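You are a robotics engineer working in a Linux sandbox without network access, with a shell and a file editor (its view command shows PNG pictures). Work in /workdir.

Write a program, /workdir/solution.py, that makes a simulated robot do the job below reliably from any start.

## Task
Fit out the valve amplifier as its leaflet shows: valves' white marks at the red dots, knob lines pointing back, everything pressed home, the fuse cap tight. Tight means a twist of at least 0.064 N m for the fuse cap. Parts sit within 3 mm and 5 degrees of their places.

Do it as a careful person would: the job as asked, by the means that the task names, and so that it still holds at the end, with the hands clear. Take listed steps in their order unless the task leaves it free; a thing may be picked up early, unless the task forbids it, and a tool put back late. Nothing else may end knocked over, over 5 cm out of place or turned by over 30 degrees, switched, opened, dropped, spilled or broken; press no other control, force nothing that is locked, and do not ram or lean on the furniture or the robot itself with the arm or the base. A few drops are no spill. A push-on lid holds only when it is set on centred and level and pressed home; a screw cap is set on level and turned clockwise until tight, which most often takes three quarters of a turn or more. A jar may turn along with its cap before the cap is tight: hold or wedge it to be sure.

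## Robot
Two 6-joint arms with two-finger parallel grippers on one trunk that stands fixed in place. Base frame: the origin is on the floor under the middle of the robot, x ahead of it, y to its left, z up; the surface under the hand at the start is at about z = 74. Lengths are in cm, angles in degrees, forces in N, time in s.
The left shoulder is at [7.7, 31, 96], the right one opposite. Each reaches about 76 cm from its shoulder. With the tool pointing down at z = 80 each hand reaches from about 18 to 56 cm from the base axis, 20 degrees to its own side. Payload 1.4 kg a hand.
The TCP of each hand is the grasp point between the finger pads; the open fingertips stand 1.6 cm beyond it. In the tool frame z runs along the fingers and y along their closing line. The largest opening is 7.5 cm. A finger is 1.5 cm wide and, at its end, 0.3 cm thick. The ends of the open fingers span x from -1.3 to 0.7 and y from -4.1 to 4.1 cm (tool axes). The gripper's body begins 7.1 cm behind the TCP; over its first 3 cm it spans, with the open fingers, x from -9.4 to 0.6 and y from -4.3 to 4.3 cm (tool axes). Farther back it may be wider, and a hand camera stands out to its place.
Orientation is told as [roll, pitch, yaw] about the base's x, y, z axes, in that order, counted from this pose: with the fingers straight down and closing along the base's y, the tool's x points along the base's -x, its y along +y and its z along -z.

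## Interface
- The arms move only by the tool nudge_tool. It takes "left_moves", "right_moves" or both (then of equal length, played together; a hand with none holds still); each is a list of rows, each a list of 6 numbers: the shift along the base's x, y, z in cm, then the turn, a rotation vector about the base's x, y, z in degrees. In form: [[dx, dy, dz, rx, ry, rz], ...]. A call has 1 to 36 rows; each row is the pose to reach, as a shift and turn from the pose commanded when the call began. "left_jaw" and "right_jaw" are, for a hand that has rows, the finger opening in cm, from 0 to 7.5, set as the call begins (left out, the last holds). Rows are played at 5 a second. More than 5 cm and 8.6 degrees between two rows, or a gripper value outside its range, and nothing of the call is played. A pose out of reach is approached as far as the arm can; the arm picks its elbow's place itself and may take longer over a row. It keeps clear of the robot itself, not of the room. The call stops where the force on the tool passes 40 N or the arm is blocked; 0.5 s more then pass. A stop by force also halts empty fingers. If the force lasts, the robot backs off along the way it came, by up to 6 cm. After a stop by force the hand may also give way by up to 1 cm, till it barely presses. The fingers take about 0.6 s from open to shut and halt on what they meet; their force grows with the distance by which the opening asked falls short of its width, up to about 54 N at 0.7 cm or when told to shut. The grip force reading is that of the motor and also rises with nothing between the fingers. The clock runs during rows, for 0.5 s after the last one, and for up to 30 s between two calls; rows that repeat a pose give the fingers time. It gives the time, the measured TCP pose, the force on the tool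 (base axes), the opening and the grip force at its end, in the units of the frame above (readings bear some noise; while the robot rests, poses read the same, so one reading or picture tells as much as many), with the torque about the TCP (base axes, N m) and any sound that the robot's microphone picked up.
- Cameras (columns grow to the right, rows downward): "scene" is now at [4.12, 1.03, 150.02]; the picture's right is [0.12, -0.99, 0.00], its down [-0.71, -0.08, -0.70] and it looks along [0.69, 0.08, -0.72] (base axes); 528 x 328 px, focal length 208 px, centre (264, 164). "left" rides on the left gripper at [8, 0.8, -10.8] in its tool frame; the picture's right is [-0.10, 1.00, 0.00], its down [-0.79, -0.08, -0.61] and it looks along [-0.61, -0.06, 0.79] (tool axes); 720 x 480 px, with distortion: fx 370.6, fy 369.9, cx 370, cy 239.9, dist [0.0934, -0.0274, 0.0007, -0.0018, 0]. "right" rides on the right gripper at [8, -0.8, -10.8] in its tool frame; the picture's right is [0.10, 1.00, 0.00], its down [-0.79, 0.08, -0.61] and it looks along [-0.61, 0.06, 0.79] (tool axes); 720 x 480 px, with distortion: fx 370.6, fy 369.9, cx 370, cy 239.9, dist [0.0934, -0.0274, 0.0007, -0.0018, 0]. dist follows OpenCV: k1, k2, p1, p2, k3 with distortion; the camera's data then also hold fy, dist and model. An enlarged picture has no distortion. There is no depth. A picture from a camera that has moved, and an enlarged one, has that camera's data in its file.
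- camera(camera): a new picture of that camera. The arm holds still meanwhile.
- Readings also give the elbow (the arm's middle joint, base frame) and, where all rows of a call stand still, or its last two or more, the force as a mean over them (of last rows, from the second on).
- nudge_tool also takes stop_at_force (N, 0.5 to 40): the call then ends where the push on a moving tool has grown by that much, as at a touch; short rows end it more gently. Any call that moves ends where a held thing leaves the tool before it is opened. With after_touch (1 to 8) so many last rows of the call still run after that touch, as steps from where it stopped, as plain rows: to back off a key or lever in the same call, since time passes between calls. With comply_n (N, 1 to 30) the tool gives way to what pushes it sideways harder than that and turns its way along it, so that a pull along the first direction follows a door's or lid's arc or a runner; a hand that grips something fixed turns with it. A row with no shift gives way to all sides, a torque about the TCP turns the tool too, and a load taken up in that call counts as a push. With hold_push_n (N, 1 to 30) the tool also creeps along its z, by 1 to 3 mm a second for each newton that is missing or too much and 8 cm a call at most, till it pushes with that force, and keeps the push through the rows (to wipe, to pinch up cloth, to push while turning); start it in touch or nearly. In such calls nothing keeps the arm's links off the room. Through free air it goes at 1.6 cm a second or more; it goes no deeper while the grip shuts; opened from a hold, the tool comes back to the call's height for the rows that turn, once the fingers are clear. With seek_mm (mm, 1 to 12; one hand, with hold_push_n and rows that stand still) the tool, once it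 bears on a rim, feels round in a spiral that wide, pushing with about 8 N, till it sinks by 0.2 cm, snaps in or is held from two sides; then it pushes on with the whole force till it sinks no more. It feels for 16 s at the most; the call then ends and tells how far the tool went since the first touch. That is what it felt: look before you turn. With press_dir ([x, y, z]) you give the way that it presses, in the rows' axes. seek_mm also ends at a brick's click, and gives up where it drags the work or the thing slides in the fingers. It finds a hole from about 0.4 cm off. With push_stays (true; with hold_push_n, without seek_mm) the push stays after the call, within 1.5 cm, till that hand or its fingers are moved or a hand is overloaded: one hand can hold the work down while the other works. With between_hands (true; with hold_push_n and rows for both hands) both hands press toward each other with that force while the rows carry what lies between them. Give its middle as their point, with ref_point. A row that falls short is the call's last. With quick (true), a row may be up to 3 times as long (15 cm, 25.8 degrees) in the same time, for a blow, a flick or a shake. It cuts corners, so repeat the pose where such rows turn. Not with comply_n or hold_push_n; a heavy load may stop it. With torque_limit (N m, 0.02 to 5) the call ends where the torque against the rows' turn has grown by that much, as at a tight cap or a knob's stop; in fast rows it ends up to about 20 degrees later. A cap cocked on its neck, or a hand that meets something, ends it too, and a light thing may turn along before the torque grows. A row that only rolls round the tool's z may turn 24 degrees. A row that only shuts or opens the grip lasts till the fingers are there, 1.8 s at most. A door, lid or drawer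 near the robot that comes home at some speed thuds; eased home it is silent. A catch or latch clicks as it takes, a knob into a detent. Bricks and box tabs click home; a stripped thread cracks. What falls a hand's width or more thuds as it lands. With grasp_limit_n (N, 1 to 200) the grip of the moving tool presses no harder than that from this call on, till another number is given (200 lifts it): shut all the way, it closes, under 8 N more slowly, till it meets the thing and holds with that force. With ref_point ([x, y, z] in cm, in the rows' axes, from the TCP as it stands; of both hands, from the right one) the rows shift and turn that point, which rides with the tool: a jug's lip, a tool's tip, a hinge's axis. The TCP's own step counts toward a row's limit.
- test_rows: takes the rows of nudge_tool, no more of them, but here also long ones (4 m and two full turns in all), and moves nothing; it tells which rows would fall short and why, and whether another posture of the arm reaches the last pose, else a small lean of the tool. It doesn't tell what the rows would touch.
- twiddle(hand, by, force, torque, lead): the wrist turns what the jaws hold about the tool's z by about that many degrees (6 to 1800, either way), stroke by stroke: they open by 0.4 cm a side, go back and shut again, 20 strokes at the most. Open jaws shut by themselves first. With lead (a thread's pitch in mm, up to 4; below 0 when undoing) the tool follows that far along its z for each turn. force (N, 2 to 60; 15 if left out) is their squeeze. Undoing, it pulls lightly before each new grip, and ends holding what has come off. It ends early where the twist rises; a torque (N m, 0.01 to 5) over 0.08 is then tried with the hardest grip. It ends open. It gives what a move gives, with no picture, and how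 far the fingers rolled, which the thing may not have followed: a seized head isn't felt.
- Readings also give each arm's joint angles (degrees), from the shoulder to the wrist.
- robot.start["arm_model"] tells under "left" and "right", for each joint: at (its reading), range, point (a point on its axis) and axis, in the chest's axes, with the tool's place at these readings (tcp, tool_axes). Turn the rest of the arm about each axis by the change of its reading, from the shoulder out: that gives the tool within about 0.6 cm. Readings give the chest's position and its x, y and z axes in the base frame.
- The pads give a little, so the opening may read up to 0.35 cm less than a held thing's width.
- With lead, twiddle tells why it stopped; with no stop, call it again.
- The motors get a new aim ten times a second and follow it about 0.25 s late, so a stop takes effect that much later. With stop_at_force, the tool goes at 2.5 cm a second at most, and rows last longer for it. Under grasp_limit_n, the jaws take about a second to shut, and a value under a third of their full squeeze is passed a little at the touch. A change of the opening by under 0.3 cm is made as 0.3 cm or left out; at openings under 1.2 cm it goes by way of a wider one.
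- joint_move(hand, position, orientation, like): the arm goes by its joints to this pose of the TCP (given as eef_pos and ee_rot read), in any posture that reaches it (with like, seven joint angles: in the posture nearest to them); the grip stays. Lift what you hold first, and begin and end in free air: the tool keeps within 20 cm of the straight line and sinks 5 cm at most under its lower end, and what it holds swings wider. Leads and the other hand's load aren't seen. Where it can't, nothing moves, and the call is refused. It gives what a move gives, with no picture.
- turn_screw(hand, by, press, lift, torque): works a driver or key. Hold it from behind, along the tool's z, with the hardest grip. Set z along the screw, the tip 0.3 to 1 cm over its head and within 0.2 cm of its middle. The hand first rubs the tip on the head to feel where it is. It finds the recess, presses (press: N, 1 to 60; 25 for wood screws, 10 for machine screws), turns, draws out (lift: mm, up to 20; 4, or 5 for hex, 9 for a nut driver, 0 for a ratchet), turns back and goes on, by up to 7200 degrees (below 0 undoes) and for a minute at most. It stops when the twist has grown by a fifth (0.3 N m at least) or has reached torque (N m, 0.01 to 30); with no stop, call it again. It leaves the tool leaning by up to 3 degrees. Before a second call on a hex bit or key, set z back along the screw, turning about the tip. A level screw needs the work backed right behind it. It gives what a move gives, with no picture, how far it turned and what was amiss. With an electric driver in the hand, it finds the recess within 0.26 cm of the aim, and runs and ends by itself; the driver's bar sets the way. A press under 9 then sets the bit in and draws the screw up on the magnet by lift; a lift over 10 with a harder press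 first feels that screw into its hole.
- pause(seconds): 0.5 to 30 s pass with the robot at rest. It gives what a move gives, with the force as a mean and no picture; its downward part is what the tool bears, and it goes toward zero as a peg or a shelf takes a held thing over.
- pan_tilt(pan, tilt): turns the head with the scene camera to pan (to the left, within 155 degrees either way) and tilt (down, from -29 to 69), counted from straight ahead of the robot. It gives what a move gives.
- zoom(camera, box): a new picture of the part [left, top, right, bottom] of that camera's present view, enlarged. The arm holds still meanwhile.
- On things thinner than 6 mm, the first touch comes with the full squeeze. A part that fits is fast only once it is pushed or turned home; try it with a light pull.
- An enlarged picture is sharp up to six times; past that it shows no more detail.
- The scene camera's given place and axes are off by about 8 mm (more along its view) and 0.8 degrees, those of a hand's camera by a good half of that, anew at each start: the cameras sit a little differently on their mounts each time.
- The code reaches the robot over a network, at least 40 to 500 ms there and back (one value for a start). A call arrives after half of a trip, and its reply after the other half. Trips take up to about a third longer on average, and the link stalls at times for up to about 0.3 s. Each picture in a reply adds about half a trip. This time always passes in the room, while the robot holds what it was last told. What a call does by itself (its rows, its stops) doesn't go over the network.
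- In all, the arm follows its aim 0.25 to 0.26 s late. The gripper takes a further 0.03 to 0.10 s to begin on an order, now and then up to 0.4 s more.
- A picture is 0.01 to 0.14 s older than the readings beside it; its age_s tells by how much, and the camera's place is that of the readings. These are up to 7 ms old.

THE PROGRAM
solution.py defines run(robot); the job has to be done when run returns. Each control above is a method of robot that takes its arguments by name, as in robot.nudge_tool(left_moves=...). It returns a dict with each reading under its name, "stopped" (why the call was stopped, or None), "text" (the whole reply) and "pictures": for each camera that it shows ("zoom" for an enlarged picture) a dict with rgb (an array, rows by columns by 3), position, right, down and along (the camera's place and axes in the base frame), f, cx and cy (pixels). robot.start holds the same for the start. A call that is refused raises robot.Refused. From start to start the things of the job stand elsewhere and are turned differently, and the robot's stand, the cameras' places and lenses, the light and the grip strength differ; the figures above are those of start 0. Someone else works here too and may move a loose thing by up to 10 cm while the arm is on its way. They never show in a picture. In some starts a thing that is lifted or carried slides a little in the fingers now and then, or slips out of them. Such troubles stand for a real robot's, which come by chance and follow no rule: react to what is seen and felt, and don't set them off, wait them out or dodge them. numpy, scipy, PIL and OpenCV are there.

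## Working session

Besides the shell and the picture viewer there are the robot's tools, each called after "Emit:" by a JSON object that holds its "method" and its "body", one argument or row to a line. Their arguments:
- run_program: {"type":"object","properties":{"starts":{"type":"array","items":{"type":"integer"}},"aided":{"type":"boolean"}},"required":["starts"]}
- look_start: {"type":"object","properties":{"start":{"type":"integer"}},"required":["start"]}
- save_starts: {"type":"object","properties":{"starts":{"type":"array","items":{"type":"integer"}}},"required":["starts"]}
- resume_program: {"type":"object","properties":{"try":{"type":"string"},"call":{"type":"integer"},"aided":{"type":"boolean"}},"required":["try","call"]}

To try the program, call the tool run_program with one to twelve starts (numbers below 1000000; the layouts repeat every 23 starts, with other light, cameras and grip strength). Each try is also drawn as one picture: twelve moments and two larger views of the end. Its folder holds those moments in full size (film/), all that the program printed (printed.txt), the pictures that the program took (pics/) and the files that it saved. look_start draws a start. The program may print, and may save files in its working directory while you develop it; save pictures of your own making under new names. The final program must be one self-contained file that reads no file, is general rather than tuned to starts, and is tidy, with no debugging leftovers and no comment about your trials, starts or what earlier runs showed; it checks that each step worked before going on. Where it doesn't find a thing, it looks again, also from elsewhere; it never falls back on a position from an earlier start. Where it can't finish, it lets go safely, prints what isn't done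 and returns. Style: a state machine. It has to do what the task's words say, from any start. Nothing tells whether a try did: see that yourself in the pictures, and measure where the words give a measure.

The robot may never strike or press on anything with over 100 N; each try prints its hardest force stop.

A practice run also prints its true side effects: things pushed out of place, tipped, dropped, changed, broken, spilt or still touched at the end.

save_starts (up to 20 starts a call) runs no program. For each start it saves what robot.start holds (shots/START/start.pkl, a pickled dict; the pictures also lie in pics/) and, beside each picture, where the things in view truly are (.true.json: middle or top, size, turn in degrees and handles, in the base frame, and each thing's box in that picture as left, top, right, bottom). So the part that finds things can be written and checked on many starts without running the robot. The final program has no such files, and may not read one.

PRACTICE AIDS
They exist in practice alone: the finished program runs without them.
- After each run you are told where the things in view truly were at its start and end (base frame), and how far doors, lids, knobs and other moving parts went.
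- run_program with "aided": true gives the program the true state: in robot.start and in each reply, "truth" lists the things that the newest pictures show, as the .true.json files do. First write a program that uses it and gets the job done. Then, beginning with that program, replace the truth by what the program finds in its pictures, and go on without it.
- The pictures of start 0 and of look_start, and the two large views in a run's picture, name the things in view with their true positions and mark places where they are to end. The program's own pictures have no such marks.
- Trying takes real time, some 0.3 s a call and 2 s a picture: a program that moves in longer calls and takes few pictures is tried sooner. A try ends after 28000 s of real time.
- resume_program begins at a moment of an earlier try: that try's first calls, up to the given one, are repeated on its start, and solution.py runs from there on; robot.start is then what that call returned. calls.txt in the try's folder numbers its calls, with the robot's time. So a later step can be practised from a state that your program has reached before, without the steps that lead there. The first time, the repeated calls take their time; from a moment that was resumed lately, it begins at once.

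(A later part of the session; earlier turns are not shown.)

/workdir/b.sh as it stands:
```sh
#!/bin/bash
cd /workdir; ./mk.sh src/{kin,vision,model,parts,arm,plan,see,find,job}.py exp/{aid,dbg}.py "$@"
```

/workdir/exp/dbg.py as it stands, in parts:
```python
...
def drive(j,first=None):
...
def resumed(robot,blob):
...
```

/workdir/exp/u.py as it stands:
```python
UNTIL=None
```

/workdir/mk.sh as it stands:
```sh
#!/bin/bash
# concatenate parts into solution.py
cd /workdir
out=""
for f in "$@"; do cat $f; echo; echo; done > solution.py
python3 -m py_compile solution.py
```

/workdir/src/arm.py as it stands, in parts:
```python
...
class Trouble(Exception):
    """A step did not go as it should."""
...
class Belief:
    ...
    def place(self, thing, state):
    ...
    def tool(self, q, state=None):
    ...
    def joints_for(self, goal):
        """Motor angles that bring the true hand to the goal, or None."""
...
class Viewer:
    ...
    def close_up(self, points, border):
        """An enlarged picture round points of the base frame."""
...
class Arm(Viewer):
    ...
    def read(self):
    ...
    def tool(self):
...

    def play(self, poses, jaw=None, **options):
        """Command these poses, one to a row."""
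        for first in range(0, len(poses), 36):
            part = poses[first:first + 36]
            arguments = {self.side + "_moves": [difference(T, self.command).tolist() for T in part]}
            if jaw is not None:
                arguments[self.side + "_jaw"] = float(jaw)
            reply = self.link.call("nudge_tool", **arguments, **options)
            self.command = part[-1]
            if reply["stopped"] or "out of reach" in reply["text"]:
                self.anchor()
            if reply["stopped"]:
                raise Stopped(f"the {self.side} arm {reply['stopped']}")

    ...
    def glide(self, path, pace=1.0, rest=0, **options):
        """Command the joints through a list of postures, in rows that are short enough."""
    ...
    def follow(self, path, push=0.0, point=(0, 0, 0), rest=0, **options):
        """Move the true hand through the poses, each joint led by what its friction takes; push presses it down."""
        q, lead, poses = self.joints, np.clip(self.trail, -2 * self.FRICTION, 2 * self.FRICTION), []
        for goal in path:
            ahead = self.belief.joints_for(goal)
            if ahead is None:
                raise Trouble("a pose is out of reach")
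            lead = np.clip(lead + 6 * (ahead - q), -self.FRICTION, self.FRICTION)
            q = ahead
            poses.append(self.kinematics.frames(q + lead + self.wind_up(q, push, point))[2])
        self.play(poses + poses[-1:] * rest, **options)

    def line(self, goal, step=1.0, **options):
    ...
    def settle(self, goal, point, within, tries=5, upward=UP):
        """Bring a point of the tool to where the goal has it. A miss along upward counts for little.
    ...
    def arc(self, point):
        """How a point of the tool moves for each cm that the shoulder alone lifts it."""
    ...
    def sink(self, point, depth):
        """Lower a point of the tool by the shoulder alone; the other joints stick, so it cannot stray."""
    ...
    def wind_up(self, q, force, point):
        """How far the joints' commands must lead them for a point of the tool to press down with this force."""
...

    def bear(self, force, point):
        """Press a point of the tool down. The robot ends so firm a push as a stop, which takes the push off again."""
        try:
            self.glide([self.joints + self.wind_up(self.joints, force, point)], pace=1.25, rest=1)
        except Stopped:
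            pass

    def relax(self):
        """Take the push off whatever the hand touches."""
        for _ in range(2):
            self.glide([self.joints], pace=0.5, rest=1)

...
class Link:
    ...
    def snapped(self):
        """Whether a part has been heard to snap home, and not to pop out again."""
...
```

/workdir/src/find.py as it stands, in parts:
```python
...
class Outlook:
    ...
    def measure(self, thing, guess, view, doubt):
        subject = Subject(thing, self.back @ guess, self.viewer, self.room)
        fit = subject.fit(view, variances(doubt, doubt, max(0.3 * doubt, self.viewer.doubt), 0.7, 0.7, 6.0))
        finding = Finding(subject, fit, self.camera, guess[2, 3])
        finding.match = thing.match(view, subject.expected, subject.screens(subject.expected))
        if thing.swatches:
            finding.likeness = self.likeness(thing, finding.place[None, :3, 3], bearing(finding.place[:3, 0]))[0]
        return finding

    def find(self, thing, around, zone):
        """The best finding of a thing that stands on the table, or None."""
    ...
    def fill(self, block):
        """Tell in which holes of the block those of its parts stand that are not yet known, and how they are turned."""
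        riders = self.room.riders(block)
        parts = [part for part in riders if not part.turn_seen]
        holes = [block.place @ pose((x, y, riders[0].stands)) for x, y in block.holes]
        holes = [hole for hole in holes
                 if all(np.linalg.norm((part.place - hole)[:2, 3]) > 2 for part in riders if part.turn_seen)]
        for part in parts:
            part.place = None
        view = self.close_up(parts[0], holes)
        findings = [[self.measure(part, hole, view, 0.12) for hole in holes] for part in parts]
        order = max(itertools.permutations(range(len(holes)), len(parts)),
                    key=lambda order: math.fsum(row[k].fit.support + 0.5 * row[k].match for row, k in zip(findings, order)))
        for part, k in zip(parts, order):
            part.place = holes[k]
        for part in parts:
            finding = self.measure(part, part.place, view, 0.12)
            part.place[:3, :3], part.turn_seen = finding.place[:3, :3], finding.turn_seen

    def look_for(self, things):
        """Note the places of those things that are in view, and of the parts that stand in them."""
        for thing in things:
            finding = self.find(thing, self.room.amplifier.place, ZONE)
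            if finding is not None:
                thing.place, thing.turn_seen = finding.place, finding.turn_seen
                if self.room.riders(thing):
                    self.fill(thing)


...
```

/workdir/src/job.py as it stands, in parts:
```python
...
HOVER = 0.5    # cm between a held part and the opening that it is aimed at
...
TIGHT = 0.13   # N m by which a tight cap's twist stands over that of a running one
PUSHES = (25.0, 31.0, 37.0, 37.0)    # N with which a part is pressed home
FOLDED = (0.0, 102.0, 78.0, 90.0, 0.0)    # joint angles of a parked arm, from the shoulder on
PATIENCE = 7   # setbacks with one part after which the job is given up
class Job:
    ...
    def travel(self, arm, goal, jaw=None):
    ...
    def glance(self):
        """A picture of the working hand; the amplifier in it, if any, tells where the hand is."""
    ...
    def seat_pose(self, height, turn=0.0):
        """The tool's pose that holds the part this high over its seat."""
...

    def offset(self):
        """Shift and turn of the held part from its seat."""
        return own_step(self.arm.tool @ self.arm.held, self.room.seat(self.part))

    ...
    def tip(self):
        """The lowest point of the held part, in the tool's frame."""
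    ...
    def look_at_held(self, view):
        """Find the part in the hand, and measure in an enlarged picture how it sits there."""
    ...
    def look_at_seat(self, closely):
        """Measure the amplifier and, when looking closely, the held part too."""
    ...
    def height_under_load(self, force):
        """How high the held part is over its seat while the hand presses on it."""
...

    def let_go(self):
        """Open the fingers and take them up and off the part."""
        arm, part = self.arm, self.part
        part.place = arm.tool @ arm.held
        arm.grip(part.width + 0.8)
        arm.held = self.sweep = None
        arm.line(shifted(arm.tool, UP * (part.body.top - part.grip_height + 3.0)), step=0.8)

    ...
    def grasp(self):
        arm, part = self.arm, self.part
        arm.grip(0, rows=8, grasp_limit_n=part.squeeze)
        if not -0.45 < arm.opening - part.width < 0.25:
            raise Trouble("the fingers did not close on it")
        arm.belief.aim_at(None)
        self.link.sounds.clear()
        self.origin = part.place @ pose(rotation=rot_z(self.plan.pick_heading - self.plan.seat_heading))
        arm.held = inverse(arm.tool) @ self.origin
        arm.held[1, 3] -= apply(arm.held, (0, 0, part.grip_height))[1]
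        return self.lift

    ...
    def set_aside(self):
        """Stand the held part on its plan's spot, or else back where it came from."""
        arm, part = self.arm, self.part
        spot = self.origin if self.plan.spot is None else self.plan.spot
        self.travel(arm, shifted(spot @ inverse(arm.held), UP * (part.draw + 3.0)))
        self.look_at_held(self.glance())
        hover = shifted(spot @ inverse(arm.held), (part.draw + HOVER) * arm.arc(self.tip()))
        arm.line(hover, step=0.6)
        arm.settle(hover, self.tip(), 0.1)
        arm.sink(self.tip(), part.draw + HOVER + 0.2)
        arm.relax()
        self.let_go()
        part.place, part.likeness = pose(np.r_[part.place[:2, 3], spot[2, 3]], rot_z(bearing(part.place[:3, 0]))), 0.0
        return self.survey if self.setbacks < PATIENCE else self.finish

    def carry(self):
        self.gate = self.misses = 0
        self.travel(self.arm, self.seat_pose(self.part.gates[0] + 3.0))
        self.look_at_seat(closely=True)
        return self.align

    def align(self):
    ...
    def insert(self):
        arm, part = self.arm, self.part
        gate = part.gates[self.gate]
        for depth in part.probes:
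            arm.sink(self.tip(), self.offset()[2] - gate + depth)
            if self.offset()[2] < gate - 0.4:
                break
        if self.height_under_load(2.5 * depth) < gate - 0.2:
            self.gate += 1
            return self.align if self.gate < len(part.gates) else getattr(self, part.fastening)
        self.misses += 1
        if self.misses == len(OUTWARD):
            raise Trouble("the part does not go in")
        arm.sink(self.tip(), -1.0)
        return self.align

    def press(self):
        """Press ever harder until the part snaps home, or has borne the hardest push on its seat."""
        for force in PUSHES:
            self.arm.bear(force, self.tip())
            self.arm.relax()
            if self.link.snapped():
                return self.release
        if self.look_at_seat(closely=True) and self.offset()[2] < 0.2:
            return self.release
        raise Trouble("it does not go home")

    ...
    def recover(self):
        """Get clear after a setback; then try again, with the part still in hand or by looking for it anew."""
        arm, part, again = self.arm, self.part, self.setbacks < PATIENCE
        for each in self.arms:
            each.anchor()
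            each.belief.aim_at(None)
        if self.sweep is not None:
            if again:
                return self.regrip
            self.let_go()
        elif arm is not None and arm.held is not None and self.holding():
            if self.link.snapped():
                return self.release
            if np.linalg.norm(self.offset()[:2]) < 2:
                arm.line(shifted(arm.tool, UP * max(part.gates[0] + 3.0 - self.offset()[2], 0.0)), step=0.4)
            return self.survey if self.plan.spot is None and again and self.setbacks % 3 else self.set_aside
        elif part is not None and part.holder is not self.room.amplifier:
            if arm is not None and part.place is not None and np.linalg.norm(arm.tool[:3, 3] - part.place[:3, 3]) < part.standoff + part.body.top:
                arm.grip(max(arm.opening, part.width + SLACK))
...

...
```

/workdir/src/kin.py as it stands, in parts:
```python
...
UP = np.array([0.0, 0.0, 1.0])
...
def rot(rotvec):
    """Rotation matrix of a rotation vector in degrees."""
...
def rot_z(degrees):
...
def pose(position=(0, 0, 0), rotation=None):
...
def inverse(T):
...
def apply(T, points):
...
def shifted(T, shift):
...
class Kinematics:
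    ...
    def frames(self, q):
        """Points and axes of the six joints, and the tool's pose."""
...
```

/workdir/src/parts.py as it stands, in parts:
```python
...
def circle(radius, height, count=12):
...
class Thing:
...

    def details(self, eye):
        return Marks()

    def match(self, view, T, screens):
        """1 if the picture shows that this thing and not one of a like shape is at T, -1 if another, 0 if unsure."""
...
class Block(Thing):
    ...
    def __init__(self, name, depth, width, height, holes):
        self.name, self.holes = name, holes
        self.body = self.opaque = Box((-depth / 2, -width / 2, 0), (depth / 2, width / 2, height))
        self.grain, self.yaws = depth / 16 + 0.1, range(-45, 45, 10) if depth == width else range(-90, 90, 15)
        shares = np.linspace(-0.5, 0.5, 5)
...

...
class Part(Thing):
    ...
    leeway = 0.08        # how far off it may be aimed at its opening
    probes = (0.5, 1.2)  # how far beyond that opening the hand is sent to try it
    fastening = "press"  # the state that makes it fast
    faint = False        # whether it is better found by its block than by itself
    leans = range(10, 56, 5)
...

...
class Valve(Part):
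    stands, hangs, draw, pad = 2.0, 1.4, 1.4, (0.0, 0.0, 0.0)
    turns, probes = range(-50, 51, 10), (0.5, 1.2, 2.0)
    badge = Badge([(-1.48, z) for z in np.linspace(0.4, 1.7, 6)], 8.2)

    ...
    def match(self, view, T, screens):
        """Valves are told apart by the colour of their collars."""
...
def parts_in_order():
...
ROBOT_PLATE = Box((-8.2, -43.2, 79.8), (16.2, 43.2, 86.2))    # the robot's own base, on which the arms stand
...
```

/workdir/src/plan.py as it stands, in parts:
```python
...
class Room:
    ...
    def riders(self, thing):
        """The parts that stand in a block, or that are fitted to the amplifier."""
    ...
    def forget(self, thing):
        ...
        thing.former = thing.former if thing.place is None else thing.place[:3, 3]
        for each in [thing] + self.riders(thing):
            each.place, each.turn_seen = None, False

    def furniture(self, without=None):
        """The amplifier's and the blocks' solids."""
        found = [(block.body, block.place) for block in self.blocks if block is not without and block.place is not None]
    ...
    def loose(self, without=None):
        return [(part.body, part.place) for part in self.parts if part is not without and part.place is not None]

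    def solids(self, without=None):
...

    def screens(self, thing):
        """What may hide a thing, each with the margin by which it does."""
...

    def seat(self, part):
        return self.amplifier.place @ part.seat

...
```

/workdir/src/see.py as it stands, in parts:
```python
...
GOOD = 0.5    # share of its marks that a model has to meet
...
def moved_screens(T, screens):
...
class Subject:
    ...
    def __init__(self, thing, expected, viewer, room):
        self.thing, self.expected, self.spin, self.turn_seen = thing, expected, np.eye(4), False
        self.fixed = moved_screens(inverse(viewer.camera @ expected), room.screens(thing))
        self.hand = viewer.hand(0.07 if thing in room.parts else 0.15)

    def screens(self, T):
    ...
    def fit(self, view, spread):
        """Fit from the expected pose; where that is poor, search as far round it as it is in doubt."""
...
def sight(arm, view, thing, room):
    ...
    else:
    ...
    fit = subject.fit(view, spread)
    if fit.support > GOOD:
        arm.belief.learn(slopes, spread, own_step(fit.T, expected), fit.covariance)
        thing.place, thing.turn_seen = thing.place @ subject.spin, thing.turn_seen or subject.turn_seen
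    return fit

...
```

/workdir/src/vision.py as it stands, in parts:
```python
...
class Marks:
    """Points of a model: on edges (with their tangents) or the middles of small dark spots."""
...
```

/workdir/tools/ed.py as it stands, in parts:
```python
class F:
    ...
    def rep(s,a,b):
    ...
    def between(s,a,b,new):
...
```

```bash
cd /workdir && cat tools/lib.py tools/blob.py tools/brief.sh tools/ed.py tools/meas.py tools/ins.py; ls runs | tail -20
```

```text
import sys,json,glob,pickle,os,time
from scipy import optimize
os.chdir('/workdir')
for f in ('kin','vision','model','parts','arm','plan','see','find','job'): exec(compile(open('src/%s.py'%f).read(),'src/%s.py'%f,'exec'))
exec(open('exp/aid.py').read())
np.set_printoptions(precision=2,suppress=True,linewidth=200)
class FakeRobot:
    def __init__(s,n): s.start=pickle.load(open('shots/%d/start.pkl'%n,'rb'))
def all_truth(n):
    out={}
    for m in (n,n+23):
        for f in glob.glob('shots/%d/pics/*.true.json'%m):
            d=json.load(open(f))
            for t in (d if isinstance(d,list) else d.get('things',d)): out[(t['name'],tuple(t['centre']))]=t
    return list(out.values())
def load(f):
    f=f.replace('.png','')
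    d=json.load(open(f+'.json')); d['rgb']=cv2.imread(f+'.png')[...,::-1].copy()
    return d
def show(name,im): cv2.imwrite('/workdir/view/'+name+'.png',np.ascontiguousarray(im[...,::-1]) if im.ndim==3 else im)
s_=open('tools/shape.py').read(); exec(s_[s_.index('def draw'):])
def kept(run):
    f=open(run+'/keep.pkl','rb'); out=[]
    while True:
        try: out.append(pickle.load(f))
        except EOFError: break
    return out[0] if len(out)==1 and isinstance(out[0],list) else out
class _U(pickle.Unpickler):
    def persistent_load(s,n): return globals()[n]
def job_of(k):
    import io; j=_U(io.BytesIO(k['job'])).load(); j.link.reading=k.get('reading'); return j
def views_of(run,k):
    f=pic_files(run); return [View(load(f[n])) for n in k['ns']]
def view_of(run,k):
    return View(load(pic_files(run)[k['n']]))
OFF={'021':113}
def pic_files(run):
    calls=[int(l.split()[0])-OFF.get(run[5:8],0) for l in open(run+'/calls.txt') if l.split()[3] in ('camera','zoom')]
    fs=[f for f in sorted(glob.glob(run+'/pics/*.png'),key=lambda f:int(f.split('/')[-1].split('_')[0])) if '/000_' not in f]
    return dict(zip(calls[::-1],fs[::-1]))
def run_truth(run):
    out={}
    for k in kept(run):
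        for t in k.get('truth') or []: out[(t['name'],tuple(t['centre']))]=t
    return list(out.values())
def find_run(s):
    a=s.split(':'); return sorted(glob.glob('runs/%s_start%s'%(a[0],a[1] if len(a)>1 else '*')))[0]
def fresh(j):
    for p,f in zip(j.room.parts,parts_in_order()):
        k={a:getattr(p,a) for a in ('place','fitted')}; p.__dict__.clear(); p.__dict__.update(f.__dict__); p.__dict__.update(k)
    return j
exec(open('/workdir/tools/lib.py').read()); import base64
run=find_run(sys.argv[1])
k=[k for k in kept(run) if k['kind']=='state' and k['n']==int(sys.argv[2])][int(sys.argv[3]) if len(sys.argv)>3 else 0]
print(run,k['name'],k['part'],len(k['job'])); open('exp/blob.py','w').write('BLOB=%r\nSTATE=%r\nOFFSET=%d\n'%(base64.b64encode(k['job']).decode(),k['name'],k['n']+OFF.get(run[5:8],0)))
#!/bin/bash
# brief.sh RUNDIR [pattern]
grep -E "height|^\[.*(approach|inspect|recover|set_aside)|TROUBLE|Traceback|heard|stopped|seated|short${2:+|$2}" $1/log.txt | sed -e 's/ tr=\[[^]]*\]//; s/stopped in row [0-9]* ([a-z]* hand): //; s/; the commanded pose is now the measured one//; s/ cpu=[0-9]*//; s/  */ /g; s/ off=\[[^]]*\] Fz/ Fz/' | cut -c1-${W:-150}
class F:
    def __init__(s,p): s.p='/workdir/'+p; s.s=open(s.p).read()
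    def rep(s,a,b):
        assert a in s.s,'missing: '+a
        s.s=s.s.replace(a,b); open(s.p,'w').write(s.s); return s
    def between(s,a,b,new):
        i=s.s.index(a); k=s.s.index(b,i) if b else len(s.s); s.s=s.s[:i]+new+s.s[k:]; open(s.p,'w').write(s.s); return s
exec(open('/workdir/tools/lib.py').read())
# usage: meas.py run[:start] n... : draws the last measurement of each thing in these pictures
ims=[]
for a in sys.argv[1:]:
    if ':' in a: run=find_run(a); K=kept(run); F=pic_files(run); continue
    n=int(a); last={k['name']:k for k in K if k['kind']=='measure' and k['n']==n}; v=View(load(F[n])); im=(255*(v.rgb/255)**.75).astype(np.uint8); im=cv2.resize(im,None,fx=2,fy=2,interpolation=cv2.INTER_CUBIC); allp=[]
    for k in last.values():
        j=job_of(k); th=[t for t in [j.room.amplifier]+j.room.parts+j.room.blocks if t.name==k['name']][0]
        T=k['T']@pose(rotation=rot_z(bearing(k['place'][:3,0])-bearing(((j.head.camera if k['viewer']=='scene' else k['guess']@inverse(k['T']))@k['T'])[:3,0]))) if k['viewer']=='scene' else k['T']
        m=th.marks(inverse(T)[:3,3],[]); P=v.project(apply(T,m.points))*2+.5; allp+=list(P)
        if 'raw' not in os.environ:
            for p in P[::3]: cv2.circle(im,tuple(np.round(p).astype(int)),0,(0,255,0),-1)
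    allp=np.array(allp); lo=np.maximum(allp.min(0)-60,0).astype(int); hi=(allp.max(0)+60).astype(int); im=im[lo[1]:hi[1],lo[0]:hi[0]]
    s=min(520/im.shape[1],520/im.shape[0]); im=cv2.resize(im,None,fx=s,fy=s,interpolation=cv2.INTER_AREA); o=np.zeros((520,520,3),np.uint8); o[:im.shape[0],:im.shape[1]]=im[:520,:520]
    cv2.putText(o,'%s %d %s'%(run[5:],n,' '.join('%.2f'%k['support'] for k in last.values())),(3,14),0,.5,(255,255,0),1); ims.append(o)
show('a',tile(ims,min(3,len(ims))))
import sys,re,glob
for r in sys.argv[1].split(','):
  for d in sorted(glob.glob('/workdir/runs/%s_start*'%r)):
    L=open(d+'/log.txt').read().split('\n'); i=0
    for i,l in enumerate(L):
        m=re.match(r'\[(\d+)\] insert (.*?) t=',l)
        if not m or not re.search(sys.argv[2],m[2]): continue
        def off(s):
            o=re.findall(r'off=\[([^]]*)\]',s); return [float(x) for x in o[-1].split()] if o else None
        def tilt(s):
            t=re.search(r'T\(.*?\)/\S+?/(\d+)',s); return t[1] if t else '?'
        o=off(L[i-1]); pt=[tilt(x) for x in L[max(0,i-8):i] if tilt(x)!='?']
        out='%s %4s %-9s (%+.2f %+.2f r%+.1f %+.1f %+.1f) t%s:'%(d[-11:].replace('start',''),m[1],m[2],o[0],o[1],o[3],o[4],o[5],pt[-1] if pt else '?')
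        k=i+1; npress=0
        while k<len(L) and not L[k].startswith('['):
            if 'nudge' in L[k]: o=off(L[k]); out+=' %.2f/t%s'%(o[2],tilt(L[k]))
            k+=1
        nxt=L[k].split()[1] if k<len(L) and L[k] else ''; out+=' >'+nxt
        if nxt=='press':
            k+=1
            while k<len(L) and not L[k].startswith('['):
                f=re.search(r'Fz=(-?\d+)',L[k])
                if f and int(f[1])>12: out+=' %sN'%f[1]
                if 'snap' in L[k]: out+=' snap t'+tilt(L[k])
                k+=1
        print(out)
029_start6
030_start18
031_start18
032_start41
033_start41
034_start46
034_start50
034_start53
034_start56
034_start57
034_start67
035_start50
036_start50
037_start46
038_start70
038_start71
038_start72
038_start79
038_start80
038_start90
```

```bash
cd /workdir && python3 tools/ins.py 034,038 'rect|output|driver|knob|shield' | cut -c1-170 | tail -60; grep -h " held " runs/03[48]*/log.txt | awk '{n=$3; for(i=4;i<=NF;i++){ if($i ~ /^[0-9.]+\/[0-9]+$/){split($i,a,"/"); s=a[1]; break} else n=n" "$i}; c[n]++; if(s<0.65){l[n]=l[n]" "$i}} END{for(k in c) print k,c[k],l[k]}'
```

```text
034_57  148 output R  (+0.13 +0.03 r-0.3 +0.3 +0.1) t1: 1.17/t2 0.97/t2 >press 20N snap t0
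034_57  190 output L  (+0.11 +0.13 r-0.3 +0.7 +0.1) t2: 1.15/t1 0.96/t1 >press 21N 23N snap t0
034_57  229 driver    (+0.02 +0.08 r-0.3 -1.1 -0.3) t1: 1.10/t1 0.95/t1 >press 19N snap t0
034_57  273 shield    (-0.02 +0.06 r-0.2 +0.1 -0.2) t0: 8.43/t2 >align
034_57  285 shield    (-0.07 -0.00 r-0.4 +0.1 -0.0) t0: 1.79/t1 1.77/t1 2.41/t0 >align
034_57  295 shield    (+0.06 +0.06 r-0.2 +0.2 -0.1) t0: 1.75/t1 1.71/t1 2.30/t0 >align
034_57  321 shield    (+0.04 +0.06 r-0.3 +0.3 +0.1) t1: 1.68/t1 1.64/t1 2.32/t1 >align
034_57  329 shield    (+0.01 +0.05 r+0.2 +0.5 +0.1) t0: 1.72/t1 1.64/t1 2.35/t0 >align
034_57  339 shield    (+0.04 +0.01 r-0.6 -0.2 -0.2) t1: 1.61/t1 1.53/t1 2.32/t1 >align
034_57  365 shield    (+0.05 +0.06 r-0.5 +0.8 -0.1) t1: 1.48/t1 1.42/t2 >press 25N snap t1 31N 35N 36N
034_57  406 shield    (+0.03 -0.03 r-0.7 +0.1 -0.0) t1: 8.19/t2 >align
034_57  430 shield    (+0.47 +0.13 r-0.6 -0.3 -1.0) t3: 2.64/t4 2.58/t4 2.81/t3 >align
034_57  443 shield    (-0.02 -0.05 r-0.4 +0.4 -0.1) t1: 1.36/t1 1.30/t2 >press 23N 27N snap t1 35N 37N
034_57  479 shield    (+0.04 +0.04 r-0.2 +0.1 -0.2) t0: 8.42/t2 >align
034_57  503 shield    (-0.09 +0.01 r-0.5 +0.8 +0.1) t2: 1.38/t2 1.29/t3 >press 23N 28N 28N snap t0
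034_57  786 small knob (+0.16 +0.12 r-0.5 +0.2 -0.3) t1: 0.72/t2 >press 17N snap t0
034_57  826 large knob (+0.11 +0.15 r-0.0 +0.4 +0.0) t0: 0.71/t2 >press 18N snap t0
034_67   68 rectifier (+0.13 +0.07 r-0.3 +0.1 +0.1) t0: 1.14/t2 0.75/t3 >press 21N snap t0
034_67  120 output R  (+0.14 +0.10 r-0.7 -0.5 -0.4) t2: 1.14/t2 0.80/t2 >press 20N snap t0
034_67  176 output L  (+0.10 +0.02 r-0.5 +0.3 -0.1) t1: 1.28/t0 1.06/t1 0.70/t1 >press 21N snap t1
034_67  240 driver    (+0.06 +0.13 r-0.2 -1.0 -0.1) t2: 1.12/t1 0.99/t1 >press 21N snap t0
034_67  302 shield    (+0.03 +0.01 r-0.3 +0.1 -0.1) t0: 8.37/t2 >align
034_67  313 shield    (+0.01 +0.06 r-0.3 -0.3 -0.0) t0: 1.05/t1 >press 21N snap t0
038_70   70 rectifier (+0.79 +0.21 r+0.8 -1.5 +0.0) t11: 2.78/t11 2.76/t12 2.64/t14 3.09/t14 >align
038_70   97 rectifier (+0.73 +0.24 r+1.0 -2.0 +0.1) t14: 2.94/t15 2.64/t16 2.52/t18 2.87/t17 >align
038_70  124 rectifier (+0.82 +0.39 r+0.7 -1.7 -0.0) t19: 2.78/t19 2.72/t20 2.46/t26 2.60/t28 >align
038_70  138 rectifier (-0.09 -0.01 r-0.0 +0.3 -0.0) t30: 0.84/t31 >press 14N 29N
038_71   59 rectifier (-0.01 +0.02 r+0.1 +0.4 +0.2) t1: 1.25/t1 1.19/t1 1.06/t1 >press 20N snap t1
038_71  110 output R  (-0.03 -0.02 r+0.2 -0.4 +0.2) t1: 1.26/t1 1.19/t1 0.96/t1 >press snap t1
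038_71  156 output L  (+0.09 +0.03 r-0.6 -0.1 -0.2) t1: 1.16/t1 1.07/t1 0.95/t2 >press snap t0
038_71  208 driver    (+0.04 +0.04 r-0.6 -0.0 +0.4) t1: 1.18/t1 1.15/t1 1.06/t2 >press snap t0
038_71  262 shield    (-0.02 -0.02 r+0.1 +0.0 +0.1) t0: 8.44/t1 >align
038_71  273 shield    (-0.04 +0.05 r+0.3 +0.1 +0.1) t1: 1.56/t1 0.40/t1 >press snap t0
038_71  474 small knob (+0.08 +0.03 r-0.1 +0.2 +0.1) t0: 1.12/t1 0.42/t1 >press snap t1
038_71  527 large knob (+0.03 -0.05 r+0.2 -0.2 +0.1) t0: 0.92/t1 0.17/t1 >press snap t0
038_72   52 rectifier (+0.09 +0.07 r-0.1 -0.1 +0.3) t0: 1.23/t1 1.19/t1 0.96/t2 >press 20N snap t0
038_72   91 output R  (+0.02 +0.08 r-0.1 -0.4 -0.2) t2: 1.12/t1 1.00/t1 >press snap t1
038_72  127 output L  (+0.04 -0.01 r-0.5 +0.1 +0.2) t1: 1.21/t1 1.08/t1 0.92/t2 >press snap t0
038_72  171 driver    (-0.03 +0.04 r-0.6 +0.1 -0.1) t1: 1.06/t1 0.95/t1 >press snap t0
038_72  228 shield    (+0.06 -0.03 r+0.0 +0.2 +0.1) t0: 8.39/t1 >align
038_72  238 shield    (+0.03 +0.01 r+0.3 +0.1 +0.1) t0: 1.47/t0 0.99/t1 >press snap t0
038_72  487 small knob (+0.12 +0.05 r+0.0 +0.1 +0.2) t0: 1.02/t1 0.21/t1 >press snap t1
038_72  532 large knob (+0.09 -0.02 r-0.1 +0.1 -0.4) t0: 1.17/t0 1.11/t0 1.55/t0 >align
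038_72  547 large knob (-0.05 +0.01 r+0.0 +0.6 -0.1) t1: 0.91/t1 0.26/t1 >press snap t0
038_79  112 rectifier (+0.06 -0.09 r+0.3 -0.5 +0.1) t2: 1.24/t1 1.03/t1 >press 17N snap t1
038_79  152 output R  (+0.10 -0.05 r+0.9 +0.3 +0.2) t2: 1.24/t1 0.96/t1 >press 19N snap t2
038_79  197 output L  (+0.23 -0.12 r+0.2 -0.5 -0.2) t3: 1.15/t1 0.75/t1 >press 19N snap t2
038_79  230 driver    (+0.22 -0.04 r+0.0 -0.1 -1.1) t2: 1.24/t3 1.23/t3 1.08/t5 >press 18N 24N 31N 30N
038_79  264 driver    (+0.18 -0.07 r-0.4 +0.1 -1.5) t2: 1.27/t3 1.12/t4 0.78/t5 >press 22N 25N 32N 31N
038_79  312 driver    (+0.17 -0.02 r+0.4 -0.2 +0.2) t1: 1.28/t1 1.24/t2 0.75/t5 >press 21N 25N 30N 32N
038_80  107 rectifier (+0.24 +0.06 r-0.2 +0.3 -0.1) t3: 1.14/t1 0.99/t0 >press 19N 24N snap t0
038_80  197 output R  (+0.03 +0.07 r-0.4 +0.2 -0.0) t1: 1.19/t2 0.97/t2 >press 20N 25N snap t1
038_90   85 rectifier (+0.16 +0.06 r+0.1 -0.8 -0.2) t2: 1.12/t1 0.74/t0 >press 19N snap t0
038_90  123 output R  (+0.11 +0.10 r-0.8 -1.4 -0.0) t3: 1.18/t2 0.74/t2 >press 21N 25N snap t1
038_90  163 output L  (+0.06 +0.06 r-0.2 -0.1 -0.5) t2: 1.22/t2 0.99/t2 >press 18N snap t2
038_90  212 driver    (+0.04 +0.10 r-0.2 -0.1 -0.0) t0: 1.22/t1 1.07/t1 0.65/t2 >press 21N snap t1
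038_90  253 shield    (+0.01 -0.02 r-0.3 +0.2 +0.1) t1: 8.40/t2 >align
038_90  265 shield    (+0.03 -0.01 r-0.3 +0.2 -0.2) t1: 1.05/t1 >press 19N snap t0
038_90  553 small knob (+0.15 +0.20 r+0.1 +0.0 -0.1) t0: 0.76/t1 >press 18N 26N snap t1
038_90  590 large knob (+0.14 +0.13 r-0.2 +0.3 -0.0) t1: 0.73/t2 >press 21N 24N 32N 33N
large knob 20 
output L 23 
driver 34 
rectifier 31  0.34/300 0.35/301 0.33/305 0.32/303 0.34/299 0.59/40
shield 48  0.60/75 0.62/72 0.64/72 0.64/73
output R 25 
fuse cap 17 
small knob 19 
fuse 16 
```

```bash
cd /workdir && awk '/^\[230\] insert/,/^\[2[4-9][0-9]\] (recover|survey)/' runs/038_start79/log.txt | cut -c1-220 | head -30; awk '/^\[590\] insert/,/release/' runs/038_start90/log.txt | cut -c1-220 | head -30
```

```text
[230] insert driver t=282 cpu=43 
   #231 nudge7 t=285 off=[ 0.09 -0.03  1.24  0.06  1.01 -0.95] tr=[ 0.07  1.29  0.22  0.11 -0.17 -0.12] Fz=5 Mz=0.02 o=2.67/37.1 T(30.6, 45.8, 85.1)/42/3 
   #232 nudge6 t=287 off=[ 0.1  -0.01  1.23 -0.2   1.59 -0.52] tr=[ 0.29  2.36  0.72 -0.37  0.07 -0.43] Fz=10 Mz=0.09 o=2.67/36.9 T(30.6, 45.8, 85.1)/43/3 
   #233 nudge10 t=290 off=[ 0.16 -0.07  1.08 -0.73  3.12  0.48] tr=[ 0.54  2.97  1.93 -1.22  0.39 -1.33] Fz=15 Mz=0.09 o=2.67/37.7 T(30.7, 45.9, 85.0)/44/5 
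  #234 height 1.07 read 1.08 at 5.0 N T(30.7, 45.9, 85.0)/44/5
[234] press driver t=290 cpu=43 
   #235 nudge3 t=291 off=[-0.39  0.17  0.54 -0.32  4.65  1.26] tr=[ 0.1   4.18  4.55  6.74  5.08 -1.25] Fz=18 Mz=0.25 o=2.67/37.0 T(30.7, 45.9, 84.8)/44/5 
   #236 nudge6 t=293 off=[ 0.17  0.05  0.94 -0.82  3.32  1.48] tr=[ 0.11  0.59  0.06  0.84  0.3  -0.26] Fz=1 Mz=0.11 o=2.67/36.8 T(30.7, 45.9, 84.8)/44/5 
   #237 nudge2 t=294 off=[ 0.2   0.09  0.96 -0.83  3.32  1.58] tr=[ 0.09 -0.01  0.06 -0.05 -0.   -0.01] Fz=-1 Mz=0.05 o=2.67/37.0 T(30.7, 45.9, 84.8)/44/5 
   #238 nudge4 t=295 off=[-0.77  0.47 -0.01  0.01  5.4   2.14] tr=[ 0.09  5.13  5.    8.65  6.15 -1.15] Fz=24 Mz=0.12 o=2.7/36.9 T(30.5, 45.9, 84.5)/45/4 
   #239 nudge7 t=298 off=[ 0.02  0.18  0.64 -0.42  3.61  1.85] tr=[-0.23  0.78  0.48  0.61  0.26 -0.05] Fz=4 Mz=0.04 o=2.67/37.4 T(30.5, 45.9, 84.5)/45/4 
   #240 nudge2 t=299 off=[ 0.04  0.15  0.66 -0.49  3.54  1.74] tr=[-0.01  0.02  0.    0.02  0.09  0.07] Fz=2 Mz=0.01 o=2.67/36.9 T(30.5, 45.9, 84.5)/45/4 
   #241 nudge5 t=300 off=[-0.82  0.4  -0.12  0.47  5.37  2.16] tr=[-0.26  6.43  6.38 10.01  7.02 -1.47] Fz=31 Mz=0.09 o=2.67/37.2 T(30.5, 45.9, 84.5)/45/3 
   #242 nudge8 t=302 off=[ 0.02  0.19  0.57 -0.04  3.51  1.86] tr=[-0.02  0.82  0.53  0.53  0.39  0.15] Fz=3 Mz=0.04 o=2.67/37.6 T(30.5, 45.9, 84.5)/45/4 
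   #243 nudge2 t=304 off=[ 0.05  0.2   0.6  -0.06  3.38  1.91] tr=[ 0.03  0.09 -0.05  0.09 -0.01 -0.02] Fz=1 Mz=0.08 o=2.67/37.6 T(30.5, 45.9, 84.5)/45/4 
   #244 nudge5 t=305 off=[-0.84  0.4  -0.13  0.59  5.38  2.21] tr=[-0.13  6.4   6.54  9.95  6.98 -1.26] Fz=30 Mz=0.05 o=2.67/37.6 T(30.5, 45.9, 84.4)/45/3 
   #245 nudge8 t=307 off=[0.01 0.23 0.58 0.07 3.39 2.06] tr=[0.06 0.95 0.41 0.67 0.36 0.09] Fz=3 Mz=0.1 o=2.67/37.9 T(30.5, 45.9, 84.4)/45/3 
   #246 nudge2 t=308 off=[0.04 0.2  0.61 0.   3.32 1.96] tr=[ 0.01  0.02  0.03 -0.01  0.1   0.08] Fz=-1 Mz=0.07 o=2.67/37.2 T(30.5, 45.9, 84.4)/45/3 
  #247 sight amplifier 0.83/217 dtool=[ 0.04 -0.12 -0.05 -0.16 -0.03 -0.24]  off=[-0.03  0.07  0.56 -0.12  3.4   1.72] 0.1s
  #247 slid driver 0.60/328 dtool=[0. 0. 0. 0. 0. 0.] dheld=[0. 0. 0. 0. 0. 0.] off=[-0.03  0.07  0.56 -0.12  3.4   1.72] 1.0s
  #248 held driver 0.82/275 dtool=[0. 0. 0. 0. 0. 0.] dheld=[ 0.05 -0.09  0.07 -2.08 -1.05 -1.61] off=[ 0.03 -0.01  0.62 -2.23  2.32  0.17] 0.1s
TROUBLE press driver Trouble('it does not go home')
[248] recover driver t=308 cpu=44 
[590] insert large knob t=1029 cpu=71 
   #591 nudge7 t=1032 off=[-0.1  -0.04  0.73 -1.23  1.53  0.08] tr=[-0.07  0.61 -0.14  0.05 -0.01 -0.06] Fz=2 Mz=0.0 o=2.76/50.6 T(35.4, -32.5, 81.2)/-45/2 
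  #592 height 0.77 read 0.73 at 1.25 N T(35.4, -32.5, 81.2)/-45/2
[592] press large knob t=1032 cpu=71 
   #593 nudge4 t=1035 off=[-0.56 -0.19  0.12 -1.4   2.4   0.37] tr=[-0.11  4.49  3.48  6.8  -3.45  0.17] Fz=21 Mz=0.21 o=2.76/51.3 T(35.4, -32.5, 80.9)/-45/1 
   #594 nudge6 t=1037 off=[-0.13 -0.05  0.39 -1.2   1.04  0.16] tr=[-0.13  0.38 -0.05  0.74 -0.92 -0.08] Fz=1 Mz=0.03 o=2.76/51.4 T(35.3, -32.5, 80.9)/-45/1 
   #595 nudge2 t=1038 off=[-0.09 -0.06  0.4  -1.28  0.93  0.1 ] tr=[-0.02 -0.03  0.04 -0.01 -0.15 -0.03] Fz=-0 Mz=0.03 o=2.76/51.1 T(35.3, -32.5, 80.9)/-45/1 
   #596 nudge4 t=1040 off=[-0.88 -0.43 -0.48 -2.07  1.88  0.27] tr=[-0.55  5.52  3.97  8.56 -5.18 -0.24] Fz=24 Mz=0.21 o=2.76/51.0 T(35.4, -32.5, 80.6)/-45/1 
   #597 nudge7 t=1043 off=[-0.09  0.    0.08 -1.38 -0.03 -0.04] tr=[-0.07  0.52  0.47  0.82 -1.   -0.08] Fz=2 Mz=0.03 o=2.76/50.7 T(35.4, -32.5, 80.6)/-45/2 
   #598 nudge2 t=1044 off=[-0.04 -0.01  0.12 -1.36 -0.23 -0.05] tr=[ 0.    0.09 -0.07  0.15 -0.13  0.04] Fz=1 Mz=0.01 o=2.76/51.3 T(35.4, -32.5, 80.6)/-45/2 
   #599 nudge5 t=1046 off=[-0.93 -0.41 -0.59 -1.93  1.33  0.09] tr=[-0.26  7.07  5.24  9.81 -6.18 -0.13] Fz=32 Mz=0.13 o=2.76/50.8 T(35.4, -32.5, 80.5)/-45/2 
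   #600 nudge8 t=1049 off=[-0.09  0.01  0.04 -1.24 -0.59 -0.22] tr=[ 0.02  0.59  0.58  0.67 -1.    0.03] Fz=5 Mz=0.04 o=2.76/50.7 T(35.4, -32.5, 80.6)/-45/2 
   #601 nudge2 t=1050 off=[-0.05  0.    0.08 -1.32 -0.7  -0.17] tr=[-0.01  0.04  0.04 -0.04 -0.12  0.08] Fz=1 Mz=0.0 o=2.76/51.0 T(35.4, -32.5, 80.6)/-45/2 
   #602 nudge5 t=1052 off=[-0.96 -0.41 -0.58 -2.01  1.23  0.03] tr=[-0.15  6.96  5.63  9.48 -6.17 -0.03] Fz=33 Mz=0.15 o=2.76/51.1 T(35.4, -32.5, 80.5)/-45/2 
   #603 nudge9 t=1055 off=[-0.13  0.04  0.05 -1.23 -0.79 -0.13] tr=[-0.02  0.69  0.43  0.9  -0.98  0.15] Fz=4 Mz=-0.02 o=2.76/50.8 T(35.4, -32.5, 80.6)/-45/2 
   #604 nudge2 t=1056 off=[-0.1   0.05  0.09 -1.39 -0.89 -0.24] tr=[-0.1  -0.07  0.18 -0.22 -0.24 -0.14] Fz=0 Mz=0.0 o=2.76/51.3 T(35.4, -32.5, 80.6)/-45/2 
  #605 sight amplifier 0.87/129 dtool=[ 0.02 -0.07  0.02  0.   -0.03 -0.08]  off=[-0.03  0.02  0.12 -1.37 -0.91 -0.32] 0.1s
  #605 slid large knob 0.99/217 dtool=[0. 0. 0. 0. 0. 0.] dheld=[0. 0. 0. 0. 0. 0.] off=[-0.03  0.02  0.12 -1.37 -0.91 -0.32] 0.0s
  #606 held large knob 1.00/218 dtool=[0. 0. 0. 0. 0. 0.] dheld=[-0.    0.    0.01  0.11 -0.36 -0.05] off=[-0.03  0.02  0.12 -1.26 -1.26 -0.36] 0.1s
[606] release large knob t=1056 cpu=71 
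```

```bash
cd /workdir && cp -r src bak/src_038b && cat > /tmp/e.py <<'EOF'
exec(open('/workdir/tools/ed.py').read())
# ---- fill
F('src/parts.py').rep('''        self.name, self.holes = name, holes
''','''        self.name, self.holes = name, holes
        self.clear()
''').rep('''    def details(self, eye):
        (x, y, z), marks = self.body.high, Marks()''','''    def clear(self):
        """Forget what stands in which hole."""
        self.unknown = list(self.holes)          # holes whose parts have not shown their stripes yet
        self.evidence = collections.Counter()    # how much speaks for each pair of part and hole
        self.stand_ins = []                      # solids for those of these holes that may hold an unknown part

    def details(self, eye):
        (x, y, z), marks = self.body.high, Marks()''').rep('''    probes = (0.5, 1.2)  # how far beyond that opening the hand is sent to try it
''','''    probes = (0.5, 1.2)  # how far beyond that opening the hand is sent to try it
    shove = 0.0          # force that it takes to get it into that opening
''').rep("turns, probes = range(-50, 51, 10), (0.5, 1.2, 2.0)","turns, probes, shove = range(-50, 51, 10), (0.5,), 12.0")
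F('src/find.py').between("        riders = self.room.riders(block)\n","    def look_for",'''        parts = [part for part in self.room.riders(block) if not part.turn_seen]
        places = {hole: block.place @ pose((*hole, parts[0].stands)) for hole in block.unknown}
        largest = max((part.body for part in parts), key=lambda body: body.top)
        if parts[0].place is None:
            block.stand_ins = [(largest, place) for place in places.values()]
        view = self.close_up(parts[0], places.values())
        for part, hole in itertools.product(parts, places):
            finding = self.measure(part, places[hole], view, 0.12)
            block.evidence[part.name, hole] += min(1.0, finding.fit.count / 300) * (finding.fit.support - 0.45) + 0.5 * finding.match
        order = max(itertools.permutations(places, len(parts)),
                    key=lambda order: math.fsum(block.evidence[part.name, hole] for part, hole in zip(parts, order)))
        for part, hole in zip(parts, order):
            part.place = places[hole]
        block.stand_ins = [(largest, places[hole]) for hole in places
                           if hole not in order and max(block.evidence[part.name, hole] for part in parts) > -0.15]
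        for part, hole in zip(parts, order):
            finding = self.measure(part, part.place, view, 0.12)
            part.place[:3, :3], part.turn_seen = finding.place[:3, :3], finding.turn_seen
            if part.turn_seen:
                block.unknown.remove(hole)
        if all(part.turn_seen for part in parts):
            block.stand_ins = []

''').rep('''        finding.match = thing.match(view, subject.expected, subject.screens(subject.expected))
''','''        if fit.support > GOOD:
            finding.match = thing.match(view, fit.T @ subject.spin, subject.screens(fit.T))
''')
F('src/plan.py').rep('''        for each in [thing] + self.riders(thing):
            each.place, each.turn_seen = None, False
''','''        for each in [thing] + self.riders(thing):
            each.place, each.turn_seen = None, False
        if thing in self.blocks:
            thing.clear()
''').rep('''        return [(part.body, part.place) for part in self.parts if part is not without and part.place is not None]
''','''        parts = [(part.body, part.place) for part in self.parts if part is not without and part.place is not None]
        return parts + [solid for block in self.blocks for solid in block.stand_ins]
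''').between("    def screens(self, thing):","    def seat(",'''    def screens(self, thing, place=None):
        """What may hide a thing, each with the margin by which it does. No other part shares its place."""
        loose = [(shape, at, 0.08) for shape, at in self.loose(thing)
                 if place is None or np.linalg.norm((at - place)[:3, 3]) > 1.0]
        return [(*solid, -0.06) for solid in self.furniture(thing)] + loose + [(ROBOT_PLATE, np.eye(4), 0.3)]

''')
F('src/see.py').rep('''        self.fixed = moved_screens(inverse(viewer.camera @ expected), room.screens(thing))
''','''        place = viewer.camera @ expected
        self.fixed = moved_screens(inverse(place), room.screens(thing, place))
''')
# ---- bear
F('src/arm.py').between("    def bear(self, force, point):","    def relax(",'''    def bear(self, force, point, attitude, rock=0.0):
        """Press a point of the tool down, the hand turned as in the pose attitude, and rock the hand about that point.

        The robot ends a very firm push as a stop, which takes the push off again."""
        pivot = apply(self.tool, point)

        def pressing(lean):
            R = rot(lean) @ attitude[:3, :3]
            q = self.posture(pose(pivot - R @ point, R))
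            return q + self.wind_up(q, force, point)

        try:
            self.glide([pressing(np.zeros(3))], pace=1.25, rest=1)
            if rock:
                self.play([self.kinematics.frames(pressing(lean))[2] for lean in circle(rock, 0.0, 12)] * 2)
        except Stopped:
            pass

''').rep('''            ahead = self.belief.joints_for(goal)
            if ahead is None:
                raise Trouble("a pose is out of reach")
''','''            ahead = self.posture(goal)
''').rep('''    def play(self, poses,''','''    def posture(self, goal):
        q = self.belief.joints_for(goal)
        if q is None:
            raise Trouble("a pose is out of reach")
        return q

    def play(self, poses,''')
J=F('src/job.py')
J.rep('''PUSHES = (25.0, 31.0, 37.0, 37.0)    # N with which a part is pressed home
''','''PUSHES = ((25, 0), (32, 0), (23, 2), (37, 0), (25, 3.5), (37, 0))    # N of each press, and degrees by which it rocks
''')
J.rep('''        self.origin = part.place @ pose(rotation=rot_z(self.plan.pick_heading - self.plan.seat_heading))
        arm.held = inverse(arm.tool) @ self.origin
        arm.held[1, 3] -= apply(arm.held, (0, 0, part.grip_height))[1]
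''','''        arm.held = inverse(arm.tool) @ part.place @ pose(rotation=rot_z(self.plan.pick_heading - self.plan.seat_heading))
        self.origin = arm.joints, arm.held.copy()
        arm.held[1, 3] -= apply(arm.held, (0, 0, part.grip_height))[1]
''')
J.between('''        spot = self.origin if''','''        arm.relax()
        self.let_go()''','''        self.travel(arm, shifted(self.resting_place() @ inverse(arm.held), UP * (part.draw + 3.0)))
        self.look_at_held(self.glance())
        for aside in (np.zeros(3), *circle(0.25, 0.0, 6)):
            spot = shifted(self.resting_place(), aside)
            hover = shifted(spot @ inverse(arm.held), (part.draw + HOVER) * arm.arc(self.tip()))
            arm.line(hover, step=0.6)
            arm.settle(hover, self.tip(), 0.1)
            arm.sink(self.tip(), part.draw + HOVER + 0.2)
            if (arm.tool @ arm.held)[2, 3] < spot[2, 3] + 0.7:
                break
''')
J.rep('''    def offset(self):''','''    def resting_place(self):
        """Where the held part may be stood: on its plan's spot, or else where the hand took it from."""
        joints, held = self.origin
        return self.arm.belief.tool(joints) @ held if self.plan.spot is None else self.plan.spot

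    def offset(self):''')
J.rep('''        """Stand the held part on its plan's spot, or else back where it came from."""
''','''        """Stand the held part down, feeling round for the hole where it came out of one."""
''')
J.rep('''        self.look_at_seat(closely=True)
        return self.align
''','''        if not self.look_at_seat(closely=True):
            raise Trouble("it is not to be seen over its seat")
        return self.align
''')
J.rep('''                break
        if self.height_under_load(2.5 * depth) < gate - 0.2:
''','''                break
        if part.shove:
            arm.bear(part.shove, self.tip(), self.seat_pose(0.0))
        height = self.height_under_load(part.shove or 2.5 * depth)
        if part.shove:
            arm.relax()
        if height < gate - 0.2:
''')
J.between('''        """Press ever harder until''','''        raise Trouble("it does not go home")''','''        """Press ever harder, and rock, until the part snaps home; in the end its height alone has to tell."""
        for force, rock in PUSHES:
            self.arm.bear(force, self.tip(), self.seat_pose(0.0), rock)
            self.arm.relax()
            if self.link.snapped():
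                return self.release
            seen = self.look_at_seat(closely=True)
        if seen and self.setbacks >= 3 and self.offset()[2] < 0.2:
            return self.release
''')
J.rep('''                arm.line(shifted(arm.tool, UP * max(part.gates[0] + 3.0 - self.offset()[2], 0.0)), step=0.4)
            return self.survey if self.plan.spot is None and again and self.setbacks % 3 else self.set_aside
''','''                self.draw_out()
            keep = part.holder is not None or self.setbacks % 3 and self.plan.spot is None
            return self.survey if again and keep else self.set_aside
''')
J.rep('''    def let_go(self):''','''    def draw_out(self):
        """Take the held part up off its seat, pulling harder where it sticks."""
        arm, clear = self.arm, self.part.gates[0] + 3.0
        for pull in (0.0, 15.0, 28.0):
            if self.offset()[2] < clear - 1.5:
                arm.bear(-pull, self.tip(), self.seat_pose(0.0))
                arm.line(shifted(arm.tool, UP * max(clear - self.offset()[2], 0.0)), step=0.4)

    def let_go(self):''')
EOF
python3 /tmp/e.py && head -12 src/kin.py
cat > exp/r.py <<'EOF'
def run(robot):
    j=resumed(robot,BLOB)
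    for p,f in zip(j.room.parts,parts_in_order()):
        k={a:getattr(p,a) for a in ('place','holder','turn_seen','former','likeness')}; p.__dict__.clear(); p.__dict__.update(f.__dict__); p.__dict__.update(k)
    for b in j.room.blocks:
        if not hasattr(b,'unknown'):
            b.clear()
            if b.place is not None and b.name=='valve block':
                b.unknown=[h for h in b.holes if any(not p.turn_seen and p.place is not None and np.linalg.norm(apply(b.place,(*h,2))-p.place[:3,3])<2 for p in j.room.riders(b))]
    if isinstance(j.origin,np.ndarray) and j.arm.held is not None: j.origin=(j.arm.belief.joints_for(j.origin@inverse(j.arm.held)),j.arm.held.copy())
    drive(j,STATE)
EOF
grep -n "^\[" runs/038_start79/log.txt | sed -n 38,52p; grep -n "^\[" runs/038_start70/log.txt | sed -n 1,14p;  grep -n "^\[" runs/038_start90/log.txt | tail -8
```

```text
import collections
import itertools
import math

import cv2
import numpy as np
from scipy import ndimage
from scipy.spatial.transform import Rotation

# ---------------------------------------------------------------- geometry

UP = np.array([0.0, 0.0, 1.0])
220:[166] choose output R t=186 cpu=31 
223:[168] approach output L t=190 cpu=32 ('left', 40, 0, 0, 3.7, None)
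226:[170] reach output L t=195 cpu=32 
235:[178] grasp output L t=206 cpu=33 
237:[179] lift output L t=209 cpu=33 
240:[181] carry output L t=212 cpu=33 
245:[184] align output L t=217 cpu=35 
260:[197] insert output L t=230 cpu=37 
264:[200] press output L t=235 cpu=37 
268:[203] release output L t=240 cpu=37 
271:[205] check output L t=244 cpu=37 
273:[206] survey output L t=244 cpu=38 
278:[211] search output L t=249 cpu=38 
279:[211] choose output L t=249 cpu=38 
282:[213] approach driver t=252 cpu=39 ('left', 35, -50, -50, 2.3, None)
1:[0] prepare None t=0 cpu=0 
2:[0] find_amplifier None t=0 cpu=1 
6:[9] survey None t=9 cpu=2 
38:[22] search None t=12 cpu=9 
39:[22] choose None t=12 cpu=9 
40:[22] inspect rectifier t=12 cpu=9 
51:[31] choose rectifier t=33 cpu=11 
54:[33] approach rectifier t=38 cpu=12 ('right', 35, 20, 20, 1.1, None)
58:[35] reach rectifier t=40 cpu=13 
64:[42] grasp rectifier t=49 cpu=13 
66:[43] lift rectifier t=52 cpu=13 
69:[45] carry rectifier t=56 cpu=13 
74:[48] align rectifier t=59 cpu=17 
98:[70] insert rectifier t=83 cpu=21 
774:[580] lift large knob t=1016 cpu=70 
777:[582] carry large knob t=1020 cpu=70 
782:[585] align large knob t=1023 cpu=71 
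789:[590] insert large knob t=1029 cpu=71 
792:[592] press large knob t=1032 cpu=71 
808:[606] release large knob t=1056 cpu=71 
811:[608] check large knob t=1061 cpu=71 
814:[609] finish large knob t=1061 cpu=72 
```

```bash
cd /workdir && for f in runs/03[48]*/log.txt; do grep -A4 "\] carry" $f | grep "sight amplifier" | awk '{split($4,a,"/"); if(a[1]<0.68) print "'$f'",$1,$4}'; done; grep -n "^\[" runs/038_start79/log.txt | sed -n 53,58p; python3 tools/blob.py 038:79 230; echo 'UNTIL=lambda j,name: name=="choose"' > exp/u.py; ./b.sh exp/blob.py exp/u.py exp/r.py
```

```text
runs/038_start79/log.txt #183 0.65/34
285:[215] reach driver t=258 cpu=39 
291:[220] grasp driver t=265 cpu=40 
293:[221] lift driver t=268 cpu=40 
296:[223] carry driver t=272 cpu=40 
301:[226] align driver t=278 cpu=42 
307:[230] insert driver t=282 cpu=43 
runs/038_start79 insert driver 40183
```

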